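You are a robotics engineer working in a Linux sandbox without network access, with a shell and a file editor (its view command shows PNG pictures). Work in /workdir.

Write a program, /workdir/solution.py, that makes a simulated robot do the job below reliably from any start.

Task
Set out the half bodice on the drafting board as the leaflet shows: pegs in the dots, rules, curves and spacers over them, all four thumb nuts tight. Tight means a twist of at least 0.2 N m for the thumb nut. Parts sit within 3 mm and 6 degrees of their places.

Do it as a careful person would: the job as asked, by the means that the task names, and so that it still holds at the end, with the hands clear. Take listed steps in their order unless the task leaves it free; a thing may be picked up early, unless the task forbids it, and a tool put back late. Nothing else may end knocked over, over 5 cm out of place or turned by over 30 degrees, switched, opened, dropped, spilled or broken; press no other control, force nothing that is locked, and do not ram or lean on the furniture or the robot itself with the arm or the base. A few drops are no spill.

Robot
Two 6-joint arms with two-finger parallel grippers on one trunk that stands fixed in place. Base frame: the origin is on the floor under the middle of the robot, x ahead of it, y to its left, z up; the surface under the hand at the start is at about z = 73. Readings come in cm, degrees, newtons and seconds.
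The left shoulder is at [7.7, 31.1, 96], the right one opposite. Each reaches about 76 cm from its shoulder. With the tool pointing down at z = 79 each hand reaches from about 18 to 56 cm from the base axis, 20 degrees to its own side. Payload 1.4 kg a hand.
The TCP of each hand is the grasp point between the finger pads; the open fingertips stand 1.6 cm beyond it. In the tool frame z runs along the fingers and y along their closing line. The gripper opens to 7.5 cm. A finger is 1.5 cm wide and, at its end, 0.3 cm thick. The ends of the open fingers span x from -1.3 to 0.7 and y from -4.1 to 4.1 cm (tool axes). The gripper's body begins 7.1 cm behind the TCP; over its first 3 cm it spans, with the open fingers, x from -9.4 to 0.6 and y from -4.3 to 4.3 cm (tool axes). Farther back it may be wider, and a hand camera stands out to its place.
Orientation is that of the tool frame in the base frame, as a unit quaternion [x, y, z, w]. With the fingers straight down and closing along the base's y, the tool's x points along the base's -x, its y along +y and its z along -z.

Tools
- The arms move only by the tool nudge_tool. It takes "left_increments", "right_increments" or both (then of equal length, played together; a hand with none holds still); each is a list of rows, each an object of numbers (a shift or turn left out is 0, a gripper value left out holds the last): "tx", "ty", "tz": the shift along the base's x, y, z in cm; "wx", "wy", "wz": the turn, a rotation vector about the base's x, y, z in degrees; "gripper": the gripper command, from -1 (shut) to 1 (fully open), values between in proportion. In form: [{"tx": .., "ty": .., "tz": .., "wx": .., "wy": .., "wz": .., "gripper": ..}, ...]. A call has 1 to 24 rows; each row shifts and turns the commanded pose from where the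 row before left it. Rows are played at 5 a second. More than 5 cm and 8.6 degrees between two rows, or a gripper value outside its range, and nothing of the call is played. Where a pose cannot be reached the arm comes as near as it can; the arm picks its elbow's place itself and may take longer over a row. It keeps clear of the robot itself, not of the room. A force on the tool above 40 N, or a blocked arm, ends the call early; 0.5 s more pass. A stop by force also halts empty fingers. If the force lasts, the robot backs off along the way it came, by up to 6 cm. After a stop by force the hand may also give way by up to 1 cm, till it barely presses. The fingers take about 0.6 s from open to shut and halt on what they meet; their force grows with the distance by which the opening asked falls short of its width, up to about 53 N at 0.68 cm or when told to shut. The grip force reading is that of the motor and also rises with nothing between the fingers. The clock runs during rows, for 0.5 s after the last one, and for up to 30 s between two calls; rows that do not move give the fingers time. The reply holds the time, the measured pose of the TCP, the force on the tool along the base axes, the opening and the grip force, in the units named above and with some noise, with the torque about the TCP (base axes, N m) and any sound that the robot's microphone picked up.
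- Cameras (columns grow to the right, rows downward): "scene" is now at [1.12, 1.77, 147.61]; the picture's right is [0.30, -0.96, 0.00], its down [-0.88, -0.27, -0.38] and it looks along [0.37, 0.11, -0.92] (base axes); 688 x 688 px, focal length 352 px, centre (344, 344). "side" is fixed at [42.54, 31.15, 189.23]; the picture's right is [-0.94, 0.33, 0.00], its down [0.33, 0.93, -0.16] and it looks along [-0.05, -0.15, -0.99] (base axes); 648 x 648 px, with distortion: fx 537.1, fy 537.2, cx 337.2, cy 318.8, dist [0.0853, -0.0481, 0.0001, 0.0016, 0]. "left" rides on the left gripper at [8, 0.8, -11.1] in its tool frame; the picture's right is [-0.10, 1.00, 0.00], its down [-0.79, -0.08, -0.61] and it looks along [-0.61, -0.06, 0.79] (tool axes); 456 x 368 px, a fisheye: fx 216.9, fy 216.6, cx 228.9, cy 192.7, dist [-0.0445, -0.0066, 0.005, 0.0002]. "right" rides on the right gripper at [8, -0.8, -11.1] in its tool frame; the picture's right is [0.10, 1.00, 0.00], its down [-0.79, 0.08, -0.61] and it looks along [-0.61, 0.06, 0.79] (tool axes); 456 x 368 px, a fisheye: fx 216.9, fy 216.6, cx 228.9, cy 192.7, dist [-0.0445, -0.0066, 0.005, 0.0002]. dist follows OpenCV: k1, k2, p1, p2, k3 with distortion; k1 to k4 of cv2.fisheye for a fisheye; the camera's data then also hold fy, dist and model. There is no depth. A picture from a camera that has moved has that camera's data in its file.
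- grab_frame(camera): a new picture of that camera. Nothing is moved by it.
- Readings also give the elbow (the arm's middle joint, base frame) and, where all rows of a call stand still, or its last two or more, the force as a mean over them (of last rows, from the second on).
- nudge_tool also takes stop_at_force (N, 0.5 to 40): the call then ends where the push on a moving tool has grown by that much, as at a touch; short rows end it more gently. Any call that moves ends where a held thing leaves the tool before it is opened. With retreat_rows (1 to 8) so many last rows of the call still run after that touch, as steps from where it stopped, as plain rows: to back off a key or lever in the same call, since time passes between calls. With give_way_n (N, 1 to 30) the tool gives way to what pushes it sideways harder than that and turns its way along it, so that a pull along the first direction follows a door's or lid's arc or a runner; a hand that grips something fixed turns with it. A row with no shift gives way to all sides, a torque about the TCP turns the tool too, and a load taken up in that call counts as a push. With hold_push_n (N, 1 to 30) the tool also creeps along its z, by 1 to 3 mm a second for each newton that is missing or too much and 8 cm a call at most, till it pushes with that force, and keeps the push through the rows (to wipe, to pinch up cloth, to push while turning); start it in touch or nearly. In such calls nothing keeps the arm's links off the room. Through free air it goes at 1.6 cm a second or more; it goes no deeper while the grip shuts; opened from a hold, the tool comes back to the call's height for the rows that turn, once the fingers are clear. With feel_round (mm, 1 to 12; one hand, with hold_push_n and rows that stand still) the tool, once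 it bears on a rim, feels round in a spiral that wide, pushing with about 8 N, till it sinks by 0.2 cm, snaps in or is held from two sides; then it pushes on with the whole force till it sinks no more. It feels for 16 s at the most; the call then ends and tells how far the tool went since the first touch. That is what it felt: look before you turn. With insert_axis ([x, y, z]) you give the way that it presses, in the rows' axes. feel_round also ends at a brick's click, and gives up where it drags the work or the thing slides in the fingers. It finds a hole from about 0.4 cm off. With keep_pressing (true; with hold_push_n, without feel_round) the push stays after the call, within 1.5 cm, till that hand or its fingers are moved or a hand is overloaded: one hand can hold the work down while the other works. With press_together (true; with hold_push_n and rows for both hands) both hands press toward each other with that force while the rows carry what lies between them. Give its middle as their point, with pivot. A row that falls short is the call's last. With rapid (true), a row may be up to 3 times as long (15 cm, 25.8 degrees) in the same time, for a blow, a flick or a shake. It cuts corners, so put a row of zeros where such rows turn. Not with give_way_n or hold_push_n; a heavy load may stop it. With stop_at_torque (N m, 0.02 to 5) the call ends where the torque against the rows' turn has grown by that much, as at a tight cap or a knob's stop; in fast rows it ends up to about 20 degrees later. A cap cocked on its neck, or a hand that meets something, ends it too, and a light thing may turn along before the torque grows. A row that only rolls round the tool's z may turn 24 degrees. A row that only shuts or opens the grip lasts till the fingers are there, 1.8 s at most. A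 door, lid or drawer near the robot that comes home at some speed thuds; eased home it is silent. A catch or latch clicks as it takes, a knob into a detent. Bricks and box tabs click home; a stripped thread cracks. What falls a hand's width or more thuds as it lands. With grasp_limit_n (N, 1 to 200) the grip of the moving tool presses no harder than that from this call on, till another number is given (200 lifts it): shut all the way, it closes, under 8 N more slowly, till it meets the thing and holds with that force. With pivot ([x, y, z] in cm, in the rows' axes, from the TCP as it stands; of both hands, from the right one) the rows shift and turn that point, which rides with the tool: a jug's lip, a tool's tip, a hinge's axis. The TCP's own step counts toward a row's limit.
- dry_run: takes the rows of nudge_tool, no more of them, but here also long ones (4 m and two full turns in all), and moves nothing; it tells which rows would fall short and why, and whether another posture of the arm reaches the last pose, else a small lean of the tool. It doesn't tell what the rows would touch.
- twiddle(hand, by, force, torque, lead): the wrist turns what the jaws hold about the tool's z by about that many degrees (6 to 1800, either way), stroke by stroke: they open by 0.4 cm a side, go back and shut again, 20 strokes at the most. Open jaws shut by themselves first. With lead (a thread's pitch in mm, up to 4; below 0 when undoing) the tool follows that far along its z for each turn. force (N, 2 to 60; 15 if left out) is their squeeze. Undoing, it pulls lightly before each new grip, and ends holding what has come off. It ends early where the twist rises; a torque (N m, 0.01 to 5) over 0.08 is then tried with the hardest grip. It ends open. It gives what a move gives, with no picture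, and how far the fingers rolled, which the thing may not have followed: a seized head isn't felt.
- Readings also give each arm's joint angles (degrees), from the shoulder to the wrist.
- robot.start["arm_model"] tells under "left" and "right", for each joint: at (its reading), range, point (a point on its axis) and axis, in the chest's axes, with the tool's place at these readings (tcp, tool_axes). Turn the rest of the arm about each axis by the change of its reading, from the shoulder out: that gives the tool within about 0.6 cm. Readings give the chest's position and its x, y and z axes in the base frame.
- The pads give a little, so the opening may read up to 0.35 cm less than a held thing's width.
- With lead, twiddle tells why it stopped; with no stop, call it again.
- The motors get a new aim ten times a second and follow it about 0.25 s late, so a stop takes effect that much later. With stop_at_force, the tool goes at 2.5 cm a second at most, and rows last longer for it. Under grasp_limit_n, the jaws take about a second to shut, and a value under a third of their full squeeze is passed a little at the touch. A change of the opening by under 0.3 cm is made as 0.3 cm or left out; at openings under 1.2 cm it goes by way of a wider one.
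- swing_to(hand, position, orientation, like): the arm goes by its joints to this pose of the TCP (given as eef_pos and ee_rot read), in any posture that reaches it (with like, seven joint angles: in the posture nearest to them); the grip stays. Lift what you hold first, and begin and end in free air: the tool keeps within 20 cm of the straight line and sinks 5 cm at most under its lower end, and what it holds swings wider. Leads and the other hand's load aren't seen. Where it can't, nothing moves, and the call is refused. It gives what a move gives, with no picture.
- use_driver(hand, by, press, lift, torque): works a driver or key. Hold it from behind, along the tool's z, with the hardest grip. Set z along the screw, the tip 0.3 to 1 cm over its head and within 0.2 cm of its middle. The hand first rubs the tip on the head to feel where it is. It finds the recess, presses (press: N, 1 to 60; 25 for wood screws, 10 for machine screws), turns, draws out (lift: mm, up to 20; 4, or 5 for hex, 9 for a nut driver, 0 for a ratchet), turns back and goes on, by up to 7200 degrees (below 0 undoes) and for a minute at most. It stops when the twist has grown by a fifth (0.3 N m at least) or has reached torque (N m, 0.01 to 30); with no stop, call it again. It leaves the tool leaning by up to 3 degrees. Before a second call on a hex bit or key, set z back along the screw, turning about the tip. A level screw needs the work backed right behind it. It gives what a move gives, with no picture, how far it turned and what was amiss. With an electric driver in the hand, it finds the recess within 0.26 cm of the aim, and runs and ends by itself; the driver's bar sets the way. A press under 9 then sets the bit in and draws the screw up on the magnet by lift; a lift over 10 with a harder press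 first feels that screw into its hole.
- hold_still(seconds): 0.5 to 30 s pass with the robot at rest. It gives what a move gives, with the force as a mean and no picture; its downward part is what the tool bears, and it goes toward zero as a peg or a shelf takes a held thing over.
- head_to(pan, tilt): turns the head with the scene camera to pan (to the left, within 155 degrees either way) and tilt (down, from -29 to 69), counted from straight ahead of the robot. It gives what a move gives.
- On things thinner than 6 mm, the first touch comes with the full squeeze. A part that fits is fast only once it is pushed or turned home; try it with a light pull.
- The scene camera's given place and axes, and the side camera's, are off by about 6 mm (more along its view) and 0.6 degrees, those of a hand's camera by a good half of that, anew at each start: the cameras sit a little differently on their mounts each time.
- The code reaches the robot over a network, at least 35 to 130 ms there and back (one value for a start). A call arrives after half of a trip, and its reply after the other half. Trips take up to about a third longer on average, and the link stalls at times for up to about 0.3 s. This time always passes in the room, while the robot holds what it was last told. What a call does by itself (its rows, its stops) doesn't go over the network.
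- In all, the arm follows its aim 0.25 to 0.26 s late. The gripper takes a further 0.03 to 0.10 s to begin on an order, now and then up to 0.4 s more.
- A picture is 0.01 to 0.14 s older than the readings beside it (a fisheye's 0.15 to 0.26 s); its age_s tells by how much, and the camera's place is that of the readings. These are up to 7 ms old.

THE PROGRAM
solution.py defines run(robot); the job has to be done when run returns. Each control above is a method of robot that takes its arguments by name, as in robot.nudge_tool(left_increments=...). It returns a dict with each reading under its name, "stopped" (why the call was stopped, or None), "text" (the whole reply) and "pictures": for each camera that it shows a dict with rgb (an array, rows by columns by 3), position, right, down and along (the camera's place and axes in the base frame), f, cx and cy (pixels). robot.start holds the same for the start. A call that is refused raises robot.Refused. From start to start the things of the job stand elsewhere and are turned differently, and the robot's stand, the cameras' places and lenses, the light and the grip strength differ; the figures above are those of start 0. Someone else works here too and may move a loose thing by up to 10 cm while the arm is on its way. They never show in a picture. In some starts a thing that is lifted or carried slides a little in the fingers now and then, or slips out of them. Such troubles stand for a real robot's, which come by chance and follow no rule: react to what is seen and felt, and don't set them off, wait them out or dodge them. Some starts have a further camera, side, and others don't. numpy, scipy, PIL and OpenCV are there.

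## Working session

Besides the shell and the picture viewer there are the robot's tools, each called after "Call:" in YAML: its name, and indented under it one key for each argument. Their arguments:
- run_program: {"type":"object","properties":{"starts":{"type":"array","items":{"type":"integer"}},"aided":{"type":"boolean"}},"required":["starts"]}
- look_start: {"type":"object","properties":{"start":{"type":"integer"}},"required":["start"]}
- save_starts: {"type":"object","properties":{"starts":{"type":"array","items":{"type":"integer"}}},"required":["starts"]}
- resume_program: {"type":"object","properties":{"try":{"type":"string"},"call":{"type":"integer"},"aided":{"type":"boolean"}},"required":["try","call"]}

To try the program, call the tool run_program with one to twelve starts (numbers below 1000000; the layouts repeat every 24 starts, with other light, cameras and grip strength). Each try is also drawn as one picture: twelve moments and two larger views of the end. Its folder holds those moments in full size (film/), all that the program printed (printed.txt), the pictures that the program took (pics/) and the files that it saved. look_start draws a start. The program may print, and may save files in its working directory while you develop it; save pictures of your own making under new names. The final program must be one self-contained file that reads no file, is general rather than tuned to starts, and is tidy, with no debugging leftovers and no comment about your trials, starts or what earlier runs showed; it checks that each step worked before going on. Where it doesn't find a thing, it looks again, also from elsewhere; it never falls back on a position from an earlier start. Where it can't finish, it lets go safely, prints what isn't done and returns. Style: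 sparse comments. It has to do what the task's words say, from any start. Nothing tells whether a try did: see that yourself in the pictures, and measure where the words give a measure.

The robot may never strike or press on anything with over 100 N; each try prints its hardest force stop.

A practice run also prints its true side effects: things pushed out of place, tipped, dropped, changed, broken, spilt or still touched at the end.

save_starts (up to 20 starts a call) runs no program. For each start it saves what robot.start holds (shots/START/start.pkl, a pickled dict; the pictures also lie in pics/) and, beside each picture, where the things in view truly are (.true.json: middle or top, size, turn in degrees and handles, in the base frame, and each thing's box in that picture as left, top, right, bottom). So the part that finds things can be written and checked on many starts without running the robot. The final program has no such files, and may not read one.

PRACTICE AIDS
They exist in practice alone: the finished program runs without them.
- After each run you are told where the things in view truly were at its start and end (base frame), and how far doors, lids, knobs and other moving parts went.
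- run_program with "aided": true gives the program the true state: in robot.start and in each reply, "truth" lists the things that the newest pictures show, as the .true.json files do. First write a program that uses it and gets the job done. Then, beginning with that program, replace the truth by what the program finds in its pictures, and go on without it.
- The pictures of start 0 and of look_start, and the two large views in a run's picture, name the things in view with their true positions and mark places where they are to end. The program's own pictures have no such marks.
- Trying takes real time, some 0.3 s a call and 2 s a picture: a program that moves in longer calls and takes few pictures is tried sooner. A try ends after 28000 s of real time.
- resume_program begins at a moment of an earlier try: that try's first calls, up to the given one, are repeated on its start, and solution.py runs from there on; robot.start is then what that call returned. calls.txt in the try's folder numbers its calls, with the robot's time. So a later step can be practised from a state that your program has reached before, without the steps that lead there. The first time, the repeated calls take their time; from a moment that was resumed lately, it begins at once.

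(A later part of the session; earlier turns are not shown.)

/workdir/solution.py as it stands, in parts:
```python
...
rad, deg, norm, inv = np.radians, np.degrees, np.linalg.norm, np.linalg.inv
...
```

View /workdir/v/end0.png

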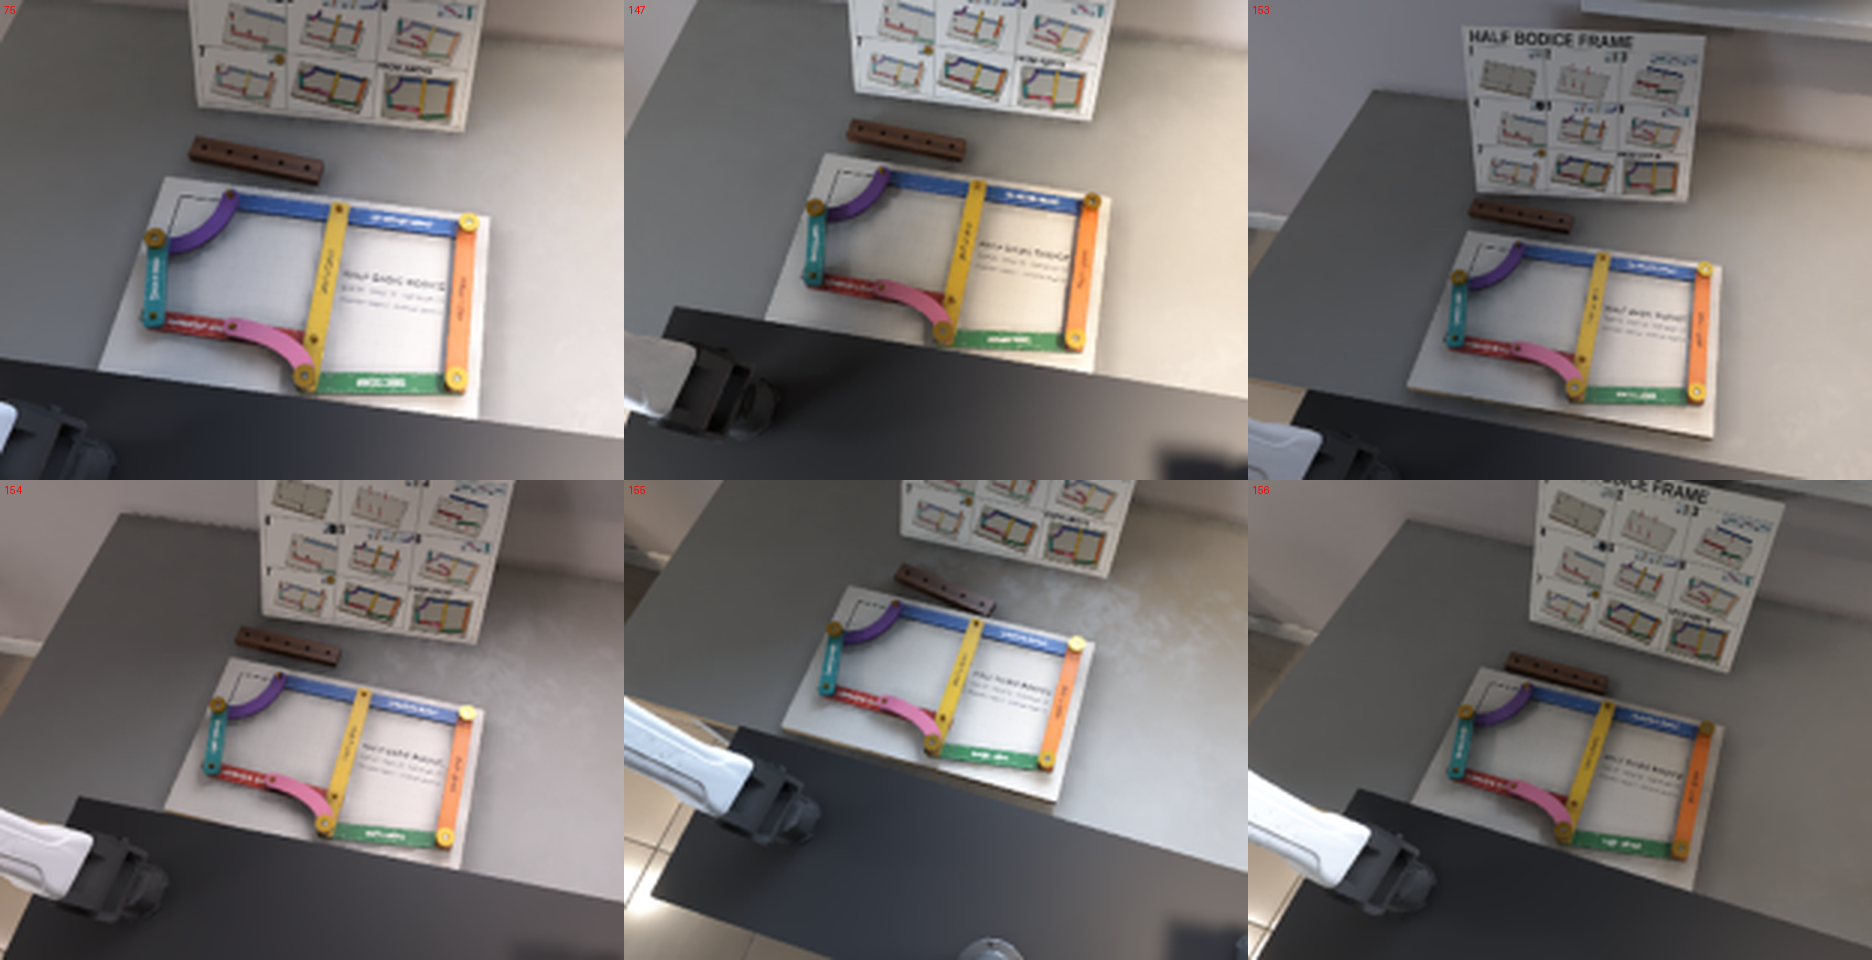

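View /workdir/v/end1.png

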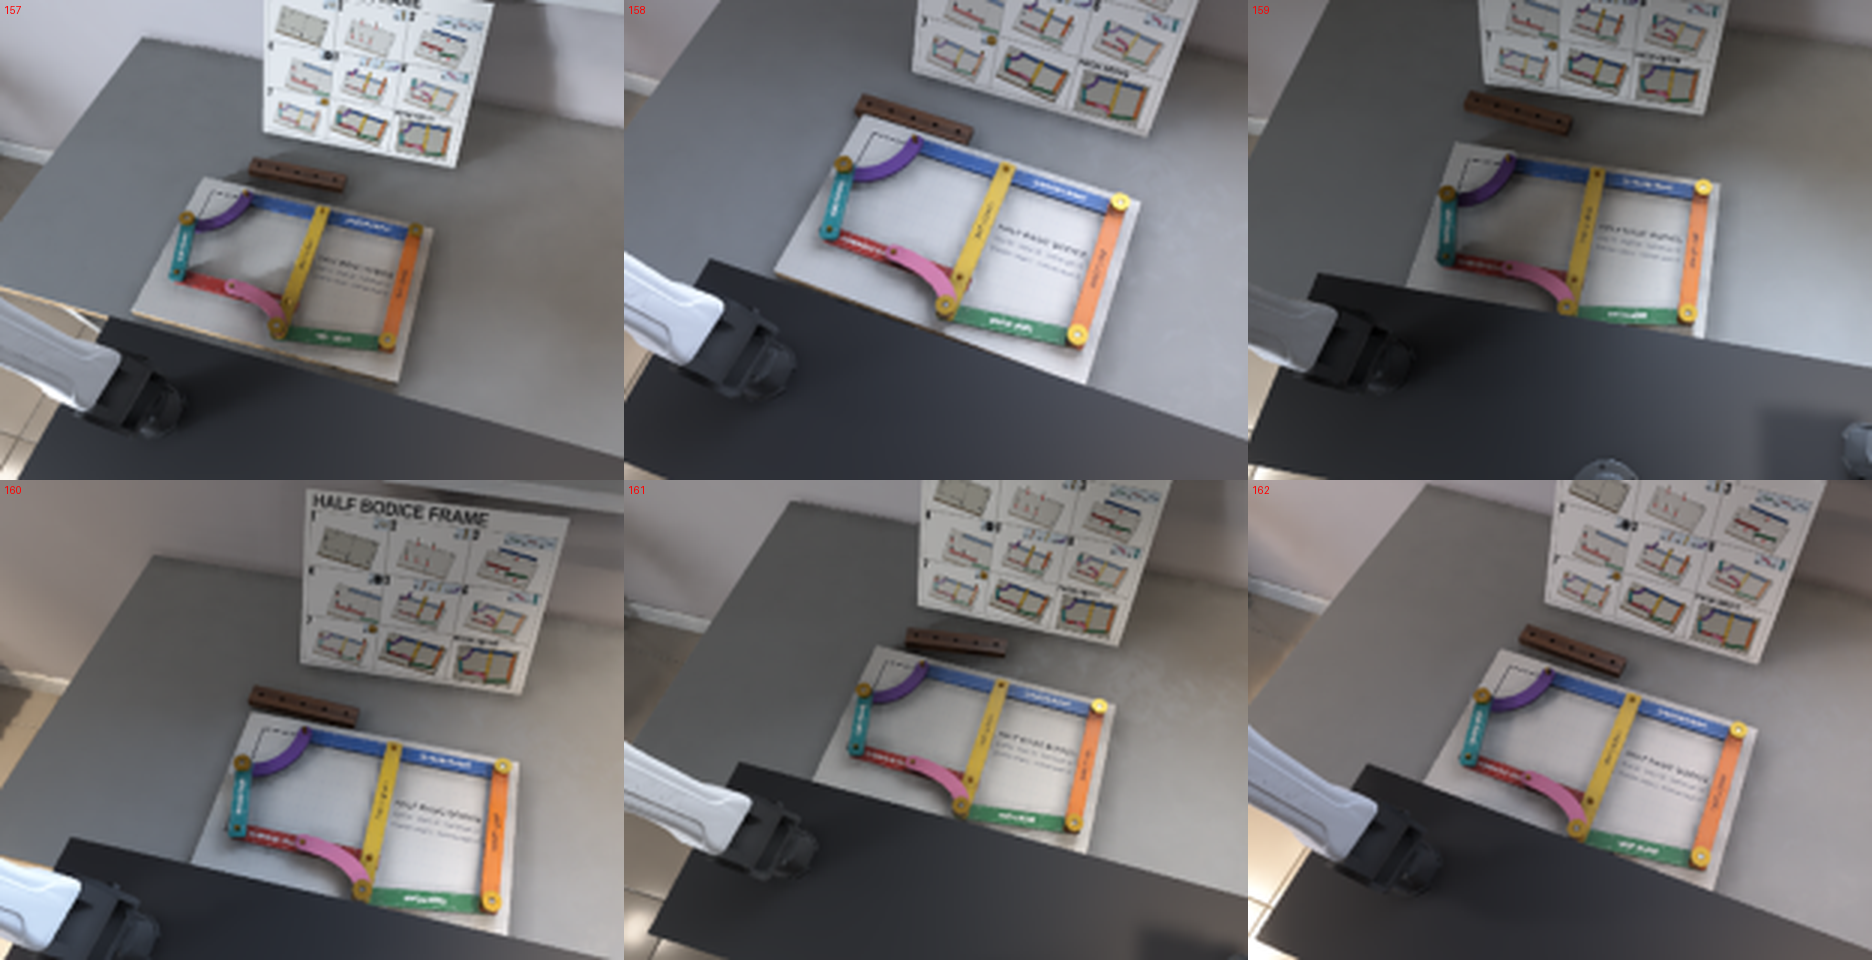

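View /workdir/v/a.png

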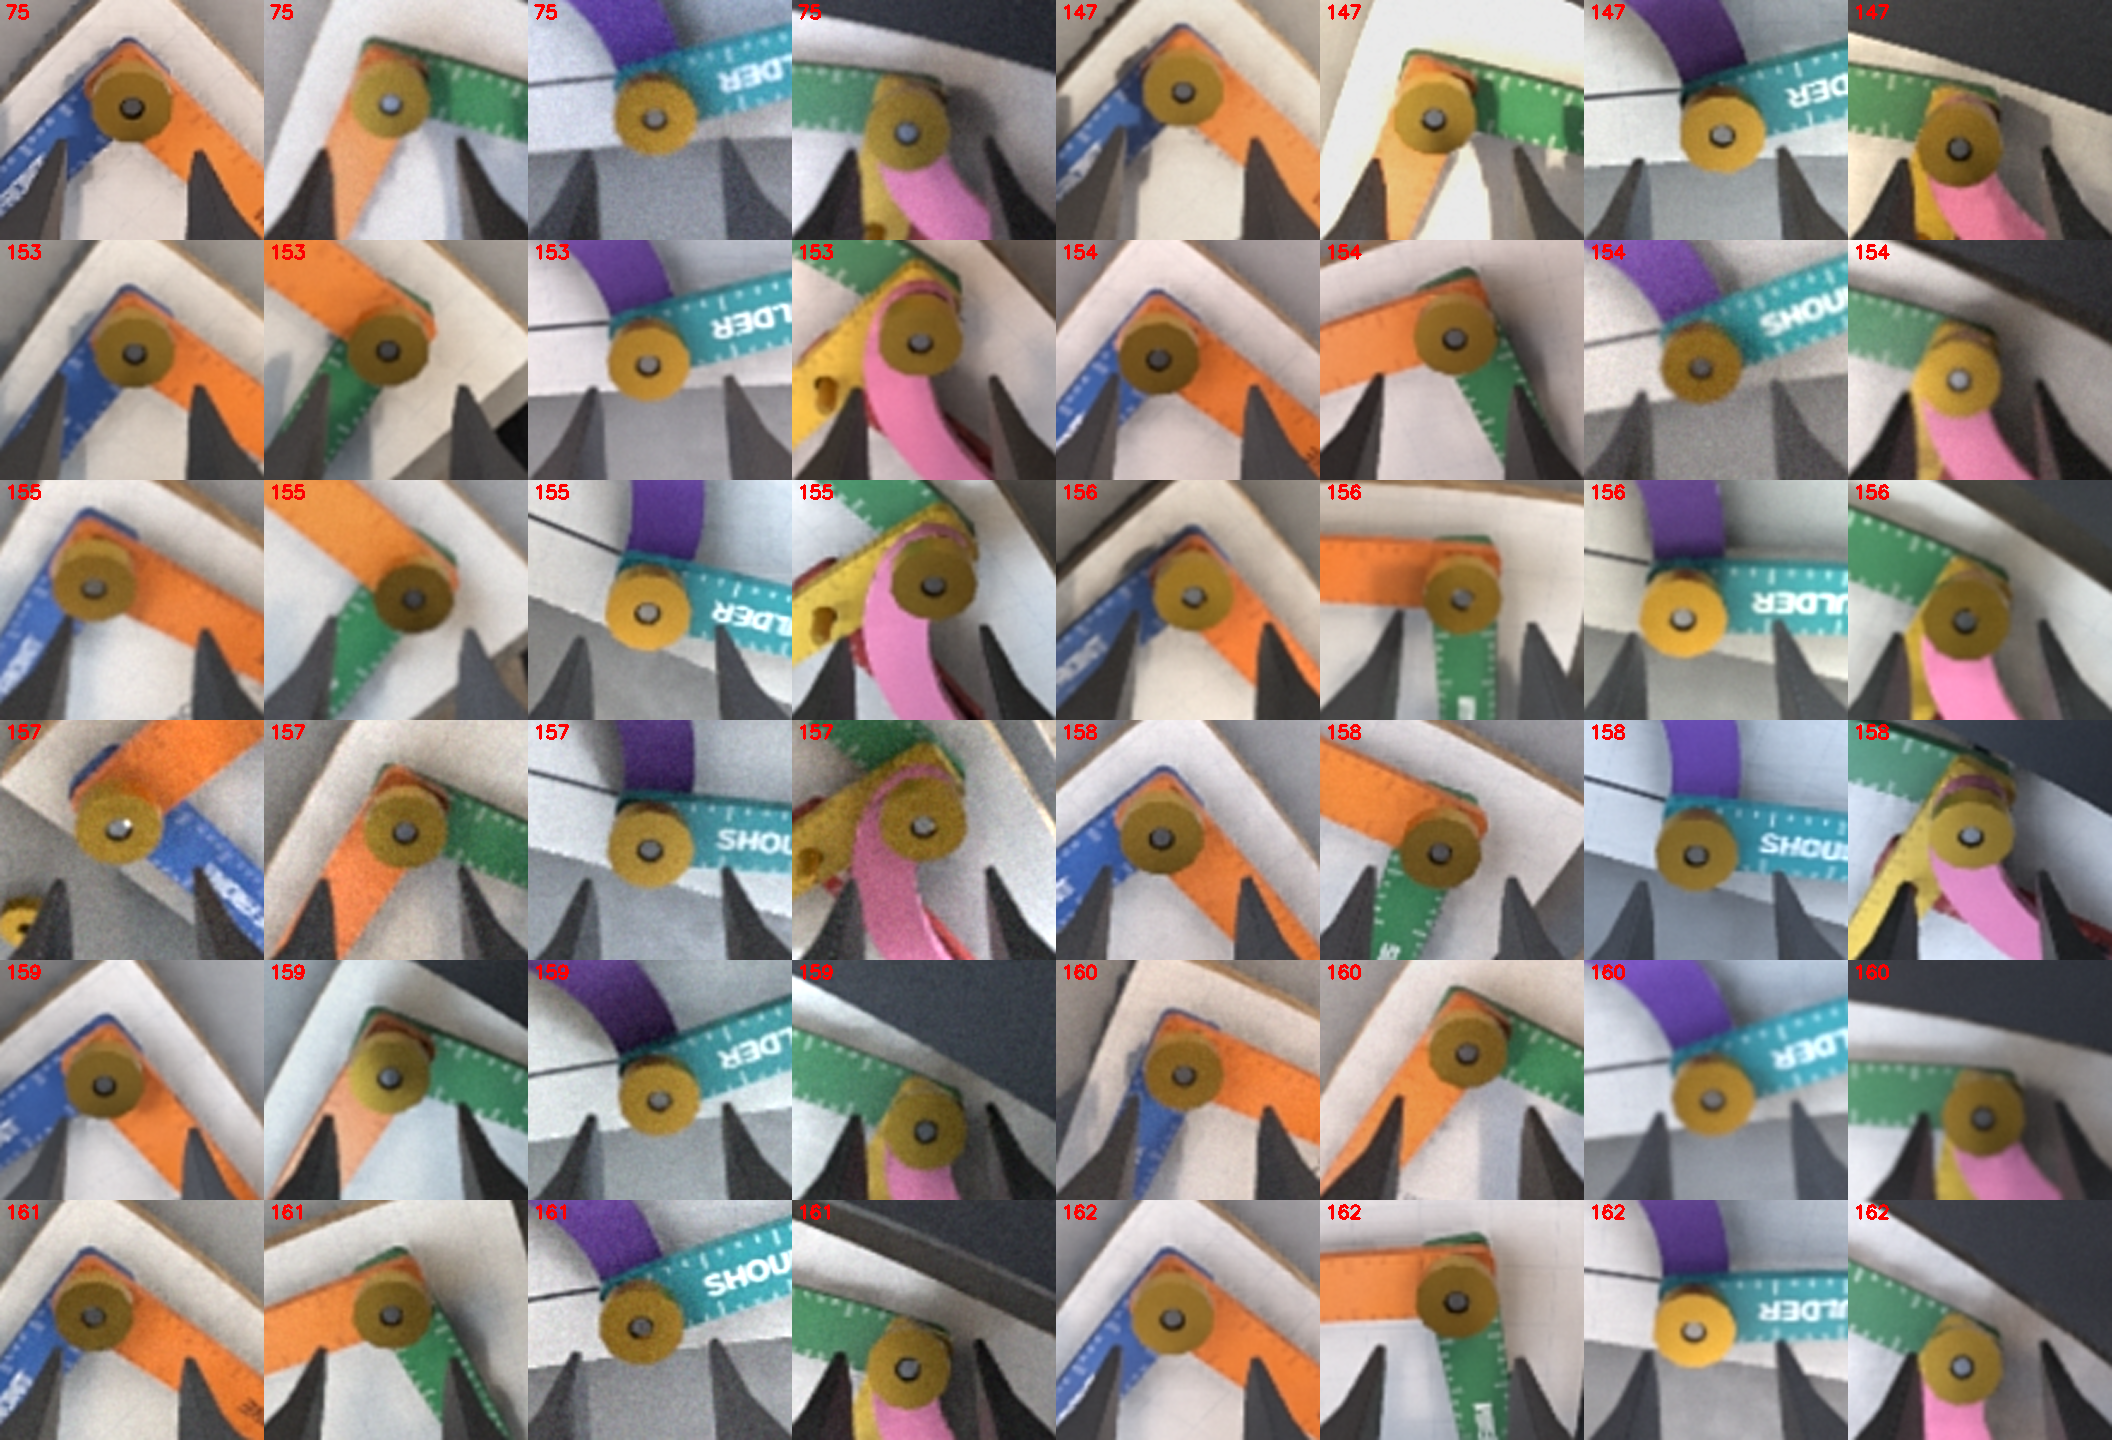

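View /workdir/runs/052_start159/film.png

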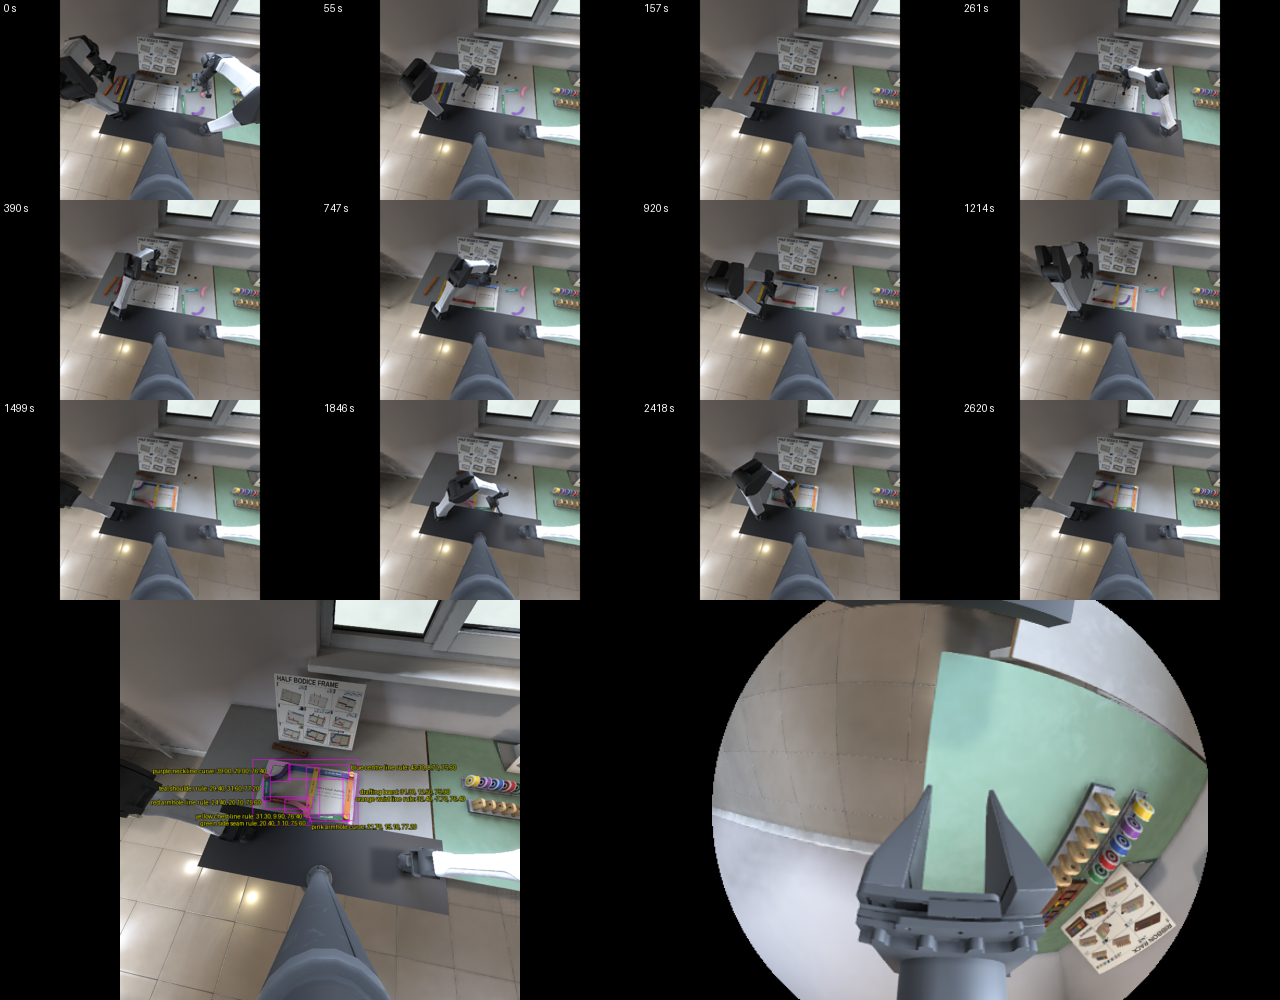

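```bash
cd /workdir && cat > an91.py <<'EOF'
import numpy as np
# board; blue, red, green, yellow, orange, purple, teal, pink (x, y, turn); pegs; spacers
T = {
147: ((32.5,13.1,-91), [(44.5,9.0,-91),(25.6,20.9,-91),(21.5,1.8,97),(32.6,10.4,179),(33.4,-7.3,179),(40.5,29.4,-91),(30.9,32.1,13),(23.0,15.8,-91)], [(25.9,31.0),(44.6,10.3),(44.9,25.5),(25.7,20.8),(25.5,10.7)]),
75: ((32.6,13.0,-91), [(44.6,9.1,-91),(25.8,20.8,-91),(21.5,1.7,97),(32.6,10.4,179),(33.5,-7.3,179),(40.5,29.5,-91),(30.9,32.1,13),(23.1,15.8,-91)], [(25.7,20.8),(25.9,30.9),(44.6,10.2),(44.9,25.5),(25.6,10.6)]),
153: ((36.8,12.4,-89), [(48.9,8.7,-89),(29.7,20.0,-90),(26.1,0.8,99),(36.9,9.8,-179),(38.2,-7.9,-179),(44.3,29.0,-90),(34.7,31.4,15),(27.2,14.8,-90)], [(29.8,9.8),(48.9,9.9),(29.6,30.1),(29.7,20.0),(48.8,25.2)]),
154: ((33.1,12.1,-93), [(44.9,7.7,-93),(26.4,20.0,-93),(21.6,1.2,95),(33.0,9.5,177),(33.2,-8.2,-3),(41.5,28.2,-93),(32.1,31.2,-169),(23.7,15.1,-94)], [(45.8,24.2),(27.0,30.2),(45.0,9.0),(25.9,9.9),(26.5,20.1)]),
155: ((36.1,20.5,-89), [(48.2,16.8,-90),(29.0,28.0,-90),(25.4,8.9,99),(36.1,18.0,-179),(37.5,0.2,1),(43.6,37.0,-90),(33.9,39.6,15),(26.6,23.0,-90)], [(29.1,17.9),(29.0,28.0),(28.9,38.2),(48.0,33.3),(48.2,18.1)]),
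156: ((33.0,17.5,-89), [(45.1,13.9,-89),(25.9,25.0,-89),(22.4,5.8,-81),(33.1,14.9,-179),(34.6,-2.8,-179),(40.3,34.1,-89),(30.7,36.5,15),(23.5,19.9,-89)], [(25.7,35.1),(45.1,15.1),(44.8,30.4),(25.8,25.0),(26.0,14.8)]),
157: ((35.6,23.8,-90), [(47.7,20.0,-90),(28.7,31.3,90),(24.9,12.3,-81),(35.7,21.3,-180),(36.9,3.5,-179),(43.2,40.4,-90),(33.6,42.9,-166),(26.2,26.4,-90)], [(28.7,31.4),(47.7,21.4),(47.6,36.6),(28.6,41.6),(28.7,21.2)]),
158: ((34.4,16.7,-92), [(46.4,12.6,-92),(27.6,24.4,-92),(23.4,5.6,96),(34.4,14.2,178),(35.0,-3.6,-1),(42.6,33.0,-92),(33.0,35.8,-168),(25.0,19.6,-92)], [(27.4,14.4),(46.9,29.1),(28.0,34.7),(27.7,24.5),(46.5,13.8)]),
159: ((31.3,12.5,-90), [(43.3,8.7,-90),(24.4,20.1,-90),(20.4,1.1,98),(31.3,9.9,180),(32.4,-7.7,0),(39.0,29.0,-90),(29.4,31.6,14),(21.7,15.1,-90)], [(24.3,10.0),(43.4,25.2),(24.3,20.2),(24.4,30.3),(43.3,9.9)]),
160: ((31.7,7.4,-90), [(43.8,3.7,-90),(24.8,14.9,-90),(20.8,-4.0,98),(31.8,4.9,180),(32.9,-12.9,0),(39.3,23.9,-91),(29.8,26.4,14),(22.2,10.0,-91)], [(43.8,20.1),(43.8,4.9),(24.7,25.2),(24.7,4.9),(24.7,15.0)]),
161: ((32.5,13.0,-91), [(44.5,9.1,-91),(25.6,20.8,-91),(21.5,1.8,97),(32.5,10.6,179),(33.3,-7.2,-1),(40.5,29.4,-91),(30.9,32.1,-167),(23.1,15.8,-92)], [(44.8,25.5),(44.5,10.3),(25.9,31.0),(25.7,20.8),(25.5,10.7)]),
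162: ((31.7,16.6,-90), [(43.8,12.9,-90),(24.8,24.3,-90),(20.9,5.2,-82),(31.8,14.1,-180),(32.9,-3.6,180),(39.4,33.2,-90),(29.8,35.7,14),(22.2,19.2,-91)], [(43.8,29.4),(43.8,14.1),(24.8,34.4),(24.8,14.1),(24.8,24.3)]),
}
S, P, A = [], [], []
for k, (b, slabs, pegs) in T.items():
    a = np.radians(b[2]); R = np.array([[np.cos(a), np.sin(a)], [-np.sin(a), np.cos(a)]])
    S.append([(R @ (np.array(s[:2]) - b[:2])) for s in slabs])
    A.append([((s[2] - b[2]) + 45) % 180 - 45 for s in slabs])
    p = [R @ (np.array(q) - b[:2]) for q in pegs]
    P.append(sorted(p, key=lambda q: (q[1] > 0, q[0])))
S, P, A = map(np.array, (S, P, A))
X = np.concatenate([S, P], 1); M = X.mean(0)
print('mean places on the board\n', M.round(2))
for k, x, a in zip(T, X, A):
    xc, mc = x - x.mean(0), M - M.mean(0)
    t = np.arctan2(np.sum(xc[:, 0] * mc[:, 1] - xc[:, 1] * mc[:, 0]), np.sum(xc * mc))
    y = x @ np.array([[np.cos(t), np.sin(t)], [-np.sin(t), np.cos(t)]])
    print(k, 'worst offset %.1f mm (board turn refined by %.2f deg), worst turn %.1f deg' % (10 * np.linalg.norm(y - M, axis=1).max(), np.degrees(t), np.abs(a - A.mean(0)).max()))
EOF
python3 an91.py; sed -n 1,60p src/c_parts.py; grep -n "stopped on its way" -B14 solution.py | sed -n 1,60p
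```

```text
mean places on the board
 [[  3.78  12.06]
 [ -7.61  -6.97]
 [ 11.45 -10.83]
 [  2.55   0.06]
 [ 20.28   1.19]
 [-16.52   7.66]
 [-19.06  -1.94]
 [ -2.59  -9.5 ]
 [-17.79  -6.96]
 [ -7.64  -6.97]
 [  2.52  -6.98]
 [-12.71  12.09]
 [  2.55  12.08]]
147 worst offset 1.7 mm (board turn refined by 0.04 deg), worst turn 0.5 deg
75 worst offset 1.1 mm (board turn refined by -0.10 deg), worst turn 0.5 deg
153 worst offset 1.2 mm (board turn refined by 0.43 deg), worst turn 0.8 deg
154 worst offset 1.3 mm (board turn refined by -0.12 deg), worst turn 0.5 deg
155 worst offset 1.0 mm (board turn refined by 0.37 deg), worst turn 0.9 deg
156 worst offset 0.9 mm (board turn refined by -0.09 deg), worst turn 0.5 deg
157 worst offset 1.3 mm (board turn refined by -0.30 deg), worst turn 0.9 deg
158 worst offset 1.5 mm (board turn refined by -0.41 deg), worst turn 0.8 deg
159 worst offset 1.1 mm (board turn refined by 0.20 deg), worst turn 0.5 deg
160 worst offset 1.3 mm (board turn refined by -0.04 deg), worst turn 0.8 deg
161 worst offset 1.5 mm (board turn refined by 0.05 deg), worst turn 0.5 deg
162 worst offset 1.2 mm (board turn refined by -0.02 deg), worst turn 0.5 deg
# ---------------------------------------------------------------- the kit
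# The pattern is drafted in inches: u from the nape to the waist, v from the centre line outward.

TABLE, TOP, THICK = 73.0, 75.2, 0.8
BOARD = box(23.5, 15.0)
RACK = box(10.0, 1.6)
RACK_TOP = 74.8
PEG_LENGTH, PEG_IN_RACK, PEG_DEPTH = 4.6, 73.5, 1.5
PINK, WOOD, GOLD = 4, 42, 72
# How far each hue may stray downward and upward.
HUE_GAPS = {PINK: (45, 20), 31: (18, 14), WOOD: (25, 20), 52: (14, 16), GOLD: (24, 30), 76: (17, 35), 170: (50, 32),
            214: (32, 26), 251: (26, 32), 300: (32, 42)}


def spot(u, v):
    return vec((np.asarray(u) - 8) * 2.54, (4.75 - np.asarray(v)) * 2.54, 0)


DOTS = dict(neck=spot(3, 0), chest=spot(9, 0), shoulder=spot(1, 7.5), mid=spot(5, 7.5), arm=spot(9, 7.5))
STUDS = dict(nape=spot(0, 3.5), under=spot(9, 9.5), side=spot(16, 8.5), waist=spot(16, 0))
STUD_HEIGHT = dict(nape=3.6, under=3.6, side=2.8, waist=2.8)
PINS = {**DOTS, **STUDS}
QUARTER = np.linspace(0, np.pi / 2, 40)
NECKLINE = spot(3 * np.cos(QUARTER), 3.5 * np.sin(QUARTER))
ARMHOLE = spot(5 + 4 * np.sin(QUARTER), 9.5 - 2 * np.cos(QUARTER))


def drawn_lines():
    strokes = [((0, 0), (16, 0)), ((0, 0), (0, 7.5)), ((0, 7.5), (5, 7.5)), ((7, 7.5), (9, 7.5)), ((9, 0), (9, 9)),
               ((9, 9.5), (16, 8.5)), ((16, 0), (16, 8.5)), ((0.25, 4.5), (1, 7.5))]
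    X, D = joined([resample([spot(*a), spot(*b)], 0.5) for a, b in strokes])
    clear = norm(X[:, None] - list(PINS.values()), axis=2).min(1) > 1.1
    return X[clear], D[clear]


LINES = drawn_lines()
DOT_RIMS = joined([ring(dot, 0.75, 14) for dot in DOTS.values()])
BOARD_RIM = resample(BOARD, 0.8)


class Slab:
    """A flat part: a band of even width along a spine, with holes. Its origin is the middle of its underside."""
    reverse, face_down = None, False

    def __init__(self, hue, spine, holes, width, corner, height=THICK, collar=0.0):
        self.hue, self.width, self.height, self.collar = hue, width, height, collar
        self.round = len(spine) == 1
        self.spine, ways = (np.array(spine), vec([1], 0, 0)) if self.round else resample(spine, 0.5)
        self.home = self.spine.mean(0)
        self.spine, self.holes = self.spine - self.home, np.array(holes) - self.home
        self.headings = np.arctan2(ways[:, 1], ways[:, 0])
        r, c = width / 2, width / 2 - corner
        arc = corner * vec(np.sin(QUARTER), -np.cos(QUARTER), 0) + (c, -c, 0)
        cap = np.vstack([arc, arc[::-1] * (1, -1, 1)])
        side = r * np.cross(ways, UP)
        loop = np.vstack([self.spine + side, apply(flat(*self.holes[-1], self.headings[-1]), cap),
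                          (self.spine - side)[::-1], apply(flat(*self.holes[0], self.headings[0] + np.pi), cap)])
        self.outline, self.ways = resample(np.vstack([loop, loop[:1]]), 0.2 if self.round else 0.35)
        self.straight = not self.round and np.ptp(self.headings) < 0.01
        self.reversible = self.straight and norm(self.holes + self.holes[::-1]) < 0.1
1142-            outward = unit((path[:, :3, 3] - arm.foot) * (1, 1, 0))
1143-            path = shift(np.sin(hump * np.pi / 2) * (upward * UP - inward * outward)) @ path
1144-            hand, load = apply(path, np.vstack([fingers, BODY])), apply(path, carried)
1145-            faults = np.maximum(-slack(arm.solve(path, 1)), 0) + np.maximum(relief.depth(hand, 3) + 1.0, 0)
1146-            faults += np.maximum(relief.depth(load, 3) + 1.0, 0)
1147-            faults += np.maximum(1.2 - np.minimum(off_plate(hand), off_plate(load, PLATE_Z[0] - 1.3)), 0)
1148-            options.append((faults[2:-2].sum() + 0.01 * len(options), path))
1149-            if options[-1][0] < 0.2:
1150-                break
1151-        q = arm.solve(min(options, key=lambda option: option[0])[1])
1152-        strides = np.abs(deg(np.diff(q, axis=0))) / (4.5, 4.5, 6, 6, 6, 7)
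1153-        s = np.r_[0, np.cumsum(strides.max(1) + 1e-6)]
1154-        at = s[-1] * eased(int(1.4 * s[-1]) + 3)
1155-        if not arm.follow(np.stack([np.interp(at, s, joint) for joint in q.T], 1), opening=opening):
1156:            raise Trouble(f"the {arm.hand} arm was stopped on its way: {arm.reply['stopped']}")
```

```bash
cd /workdir && for s in 147 75 159; do echo == $s; grep -v -E "^\S+ +\S+ +\S+ +(nudge_tool|grab_frame|swing_to|head_to|hold_still|twiddle|dry_run) *$" runs/052_start$s/calls.txt | head -8; done; tail -5 runs/052_start159/calls.txt; cat runs/052_start159/printed.txt | tail -8
```

```text
== 147
== 75
== 159
1310 2610.1 s nudge_tool
1311 2610.9 s swing_to
1312 2612.5 s nudge_tool
1313 2617.9 s nudge_tool
1314 2619.7 s nudge_tool
Trying again for the spacer at the mid point: the spacer is not where it was.
Trying again for the thumb nut at the under point: the nut slipped out of the fingers.
The half bodice is set out and its nuts are tight.
Trying again to withdraw: the left arm was stopped on its way: None.
```

```bash
cd /workdir && grep -n "def follow" -A42 solution.py; grep -n "def play" -A30 solution.py | head -60; grep -n "0\.42" solution.py
```

```text
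822:    def follow(self, path, rest=2, free=True, **options):
823-        """Play joint targets, each aim leading its joint by the friction in the direction it travels."""
824-        at, run, aims = self.q, np.zeros(6), []
825-        for q in path:
826-            step = np.where(np.abs(q - at) > rad(0.06), q - at, 0)
827-            at, run = at + step, np.where(step * run < 0, 0, run) + step
828-            aims.append(q + self.bias + np.sign(run) * FRICTION)
829-            self.q = np.clip(self.q, q - rad(0.7), q + rad(0.7))
830-        done = self.send(aims + aims[-1:] * rest, **options)
831-        if done and rest and free:
832-            self.bias += 0.5 * (np.abs(run) > rad(1.2)) * np.clip(path[-1] - self.q, -rad(0.8), rad(0.8))
833-            self.bias = self.bias.clip(-rad(2), rad(2))
834-        return done
835-
836-    def line(self, T, speed=2.0, **options):
837-        A = self.tool
838-        span = max(norm(T[:3, 3] - A[:3, 3]), deg(norm(rotvec(T[:3, :3] @ A[:3, :3].T))) / 3) / speed
839-        return self.follow(self.solve(between(A, T, eased(int(1.5 * span) + 2))), **options)
840-
841-    def hold(self, rows=2, **options):
842-        """Stand still with the aims in the middle of the friction."""
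843-        return self.send([self.q + self.bias] * rows, **options)
844-
845-    def raised(self, T, gap, points):
846-        """The pose from which the shoulder alone lowers points of the tool's frame by gap, so that the tool comes to T."""
847-        q = self.solve(T)
848-        return self.true(q + DOWN * gap / jacobian(q, points)[:, 2, 1].mean())
849-
850-    def arc_misses(self, q, points, targets):
851-        """By how much points of the tool's frame would pass their targets if the shoulder alone lowered them."""
852-        for _ in range(2):
853-            way = jacobian(q, points)[:, :, 1]
854-            off = apply(self.true(q), points) - targets
855-            turn = -off[:, 2:] / way[:, 2:]
856-            q = q + DOWN * turn.mean()
857-        return (off + way * turn)[:, :2]
858-
859-    def wrist_step(self, points, targets):
860-        """The wrist's turns that mend those misses, how far each moves the points, and how far all together do."""
861-        miss = self.arc_misses(self.q, points, targets).ravel()
862-        J = np.stack([self.arc_misses(self.q + 1e-3 * e, points, targets).ravel() - miss for e in np.eye(6)[3:]], 1) * 1e3
863-        step = -np.linalg.solve(J.T @ J + np.diag([1, 1, 1 if len(points) > 1 else 1e4]), J.T @ miss)
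864-        return step, norm((J * step).reshape(-1, 2, 3), axis=1).max(0), norm((J @ step).reshape(-1, 2), axis=1).max()
--
1260:    def follow_board(self, picture):
1261-        """Check in a head picture whether the board has been pushed. True if so."""
1262-        everything = picture.open.copy()
1263-        self.hide_known(picture, only_placed=True)
1264-        doubt = (1e-4, 1e-4, 0.03, 0.5, 0.5, 1e-3)
1265-        fits = [picture.fit_board(self.board, self.board, doubt, (4, 3, 2, 1.5))]
1266-        picture.open = everything
1267-        if fits[0][1] < 0.6:
1268-            guess = picture.find_board(yaw_of(self.board) + rad(np.arange(-40, 41, 2)))
1269-            fits += [picture.fit_board(start, start, doubt, (4, 3, 2, 1.5)) for start in (guess, self.board)]
1270-            fits = fits[1:2] if fits[1][2] > 1.3 * fits[2][2] + 10 else fits[:0]
1271-        moved = bool(fits) and norm(apply(fits[0][0], BOARD) - apply(self.board, BOARD), axis=1).max() > 0.7
1272-        if moved:
1273-            self.move_board(fits[0][0])
1274-        return moved
1275-
1276-    def survey(self):
1277-        """Find the board and the leaflet, calibrate both arms and the head camera on the board."""
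1278-        picture = self.scene()
1279-        self.board = picture.find_board(rad(np.arange(0, 360, 2)))
1280-        self.leaflet = find_leaflet(picture, self.board)
1281-        doubt = (1e-4, 1e-4, 0.03, 0.5, 0.5, 1e-3)
1282-        self.board = levelled(picture.fit_board(self.board, self.board, doubt, (4, 3, 2, 1.5))[0], TOP)
1283-        self.calibrate(self.arms[0], 1.0)
1284-        self.calibrate(self.arms[1], 0.02)
1285-        doubt = np.r_[[rad(0.6)] * 3, 0.6, 0.6, 0.9]
1286-        seen = picture.fit_board(self.board, picture.place, doubt, (8, 6, 4, 2, 1.5))[0]
1287-        self.scene_error = inv(picture.place) @ self.board @ inv(seen) @ picture.place
1288-        picture.place = picture.place @ self.scene_error
1289-        self.leaflet = find_leaflet(picture, self.board)
1290-
1291-
1292-# ---------------------------------------------------------------- choosing grips
1293-
1294-TILTS = rad([-20, -10, 0, 10, 20, 28, 35, 42, 48, 51, 54])
1295-NUT_HOLD, STAND_OFF = 0.55, 6.0
1296-# The leans in which a round thing may be let go, and what each costs.
1297-LANDINGS = {PEG: {0: 0, 180: 0, 90: 10}, SPACER: {0: 0, 180: 0, 20: 1, 160: 1, 40: 4, 140: 4},
1298-            NUT: {0: 0, 10: 1, 20: 4, 90: 10, 100: 13}}
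1299-
1300-
1301-def hand_over(tilt):
1302-    """The tool's pose with the fingertips on the ground and the pads around the origin."""
158:FINGER = [(1.6, -0.6, 0.25), (1.0, -1.1, 0.33), (0.3, -1.8, 0.42), (-0.5, -2.5, 0.53), (-1.3, -3.3, 0.65),
331:            edges.append(ring(UP * self.height * (eye[2] > 0), 0.42, 20))
1596:    return {PEG: 0.32, SPACER: 0.32, NUT: 0.42}.get(shape, 0.5)
2315:    return max(twists) > 0.42
```

View /workdir/runs/052_start75/film.png

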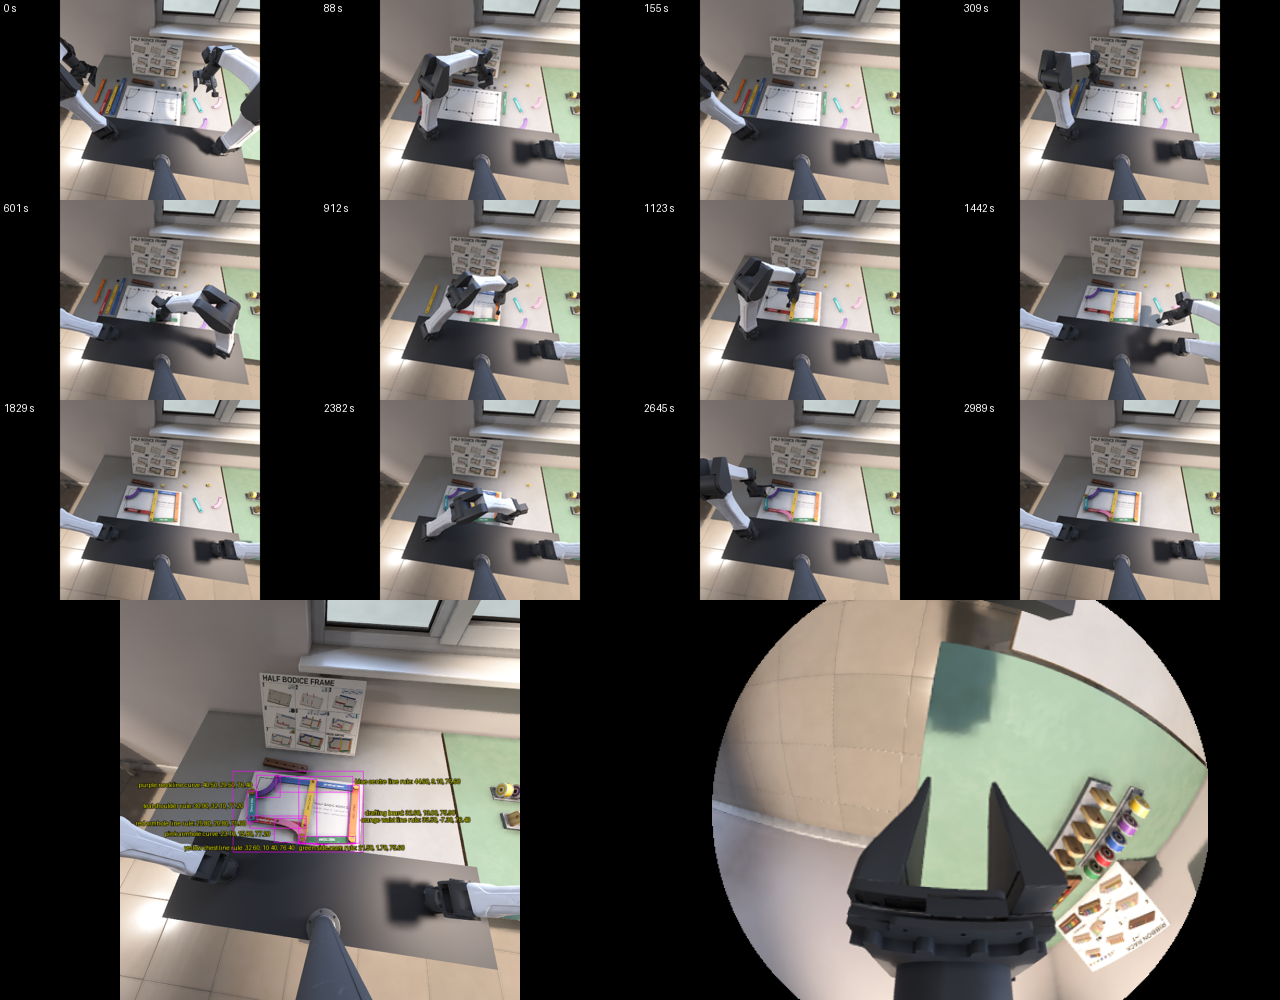

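```bash
cd /workdir && grep -n "def send" -A42 solution.py; cmp solution.py runs/052_start162/solution.py && echo same
```

```text
785:    def send(self, aims, opening=None, regrip=None, **options):
786-        """Play joint aims; with regrip the jaws open that wide meanwhile. False if the robot stopped on the way."""
787-        if self.astray:
788-            self.find_aim()
789-        rows, stride = [], 3 if options.get("rapid") else 1
790-        for A in shift(self.foot) @ chain(np.asarray(aims))[2]:
791-            step = np.r_[A[:3, 3] - self.aim[:3, 3], deg(rotvec(A[:3, :3] @ self.aim[:3, :3].T))]
792-            n = int(max(norm(step[:3]) / 4.9, norm(step[3:]) / 8.5) / stride) + 1
793-            step = np.round(step / n, 2)
794-            rows += [dict(zip(("tx", "ty", "tz", "wx", "wy", "wz"), map(float, step))) for _ in range(n)]
795-            self.aim = pose(rot(n * rad(step[3:])) @ self.aim[:3, :3], self.aim[:3, 3] + n * step[:3])
796-        if opening is not None:
797-            rows[0]["gripper"] = float(np.clip(opening / 3.75 - 1, -1, 1))
798-        if regrip is not None:
799-            rows = [{"gripper": regrip / 3.75 - 1}, *rows, {"gripper": -1.0}]
800-        for k in range(0, len(rows), 24):
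801-            reply = self.robot.nudge_tool(**{self.hand + "_increments": rows[k:k + 24]}, **options)
802-            cut_short = bool(reply["stopped"]) or "out of reach" in reply["text"]
803-            if cut_short:
804-                break
805-        self.read(reply)
806-        if cut_short:
807-            self.aim, self.astray = self.reading, "torque" not in (reply["stopped"] or "")
808-            if self.load is not None and "left the tool" in (reply["stopped"] or ""):
809-                raise Trouble(f"the {self.load[0].name} slipped out of the fingers")
810-        return not cut_short
811-
812-    def find_aim(self):
813-        """After a call was cut short the commanded pose is only roughly known: set it anew."""
814-        goal = shift(self.foot) @ chain(self.q + self.bias)[2]
815-        try:
816-            self.robot.swing_to(hand=self.hand, position=goal[:3, 3].tolist(),
817-                                orientation=Rotation.from_matrix(goal[:3, :3]).as_quat().tolist())
818-            self.aim, self.astray = goal, False
819-        except self.robot.Refused:
820-            self.aim = self.reading
821-
822-    def follow(self, path, rest=2, free=True, **options):
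823-        """Play joint targets, each aim leading its joint by the friction in the direction it travels."""
824-        at, run, aims = self.q, np.zeros(6), []
825-        for q in path:
826-            step = np.where(np.abs(q - at) > rad(0.06), q - at, 0)
827-            at, run = at + step, np.where(step * run < 0, 0, run) + step
same
```

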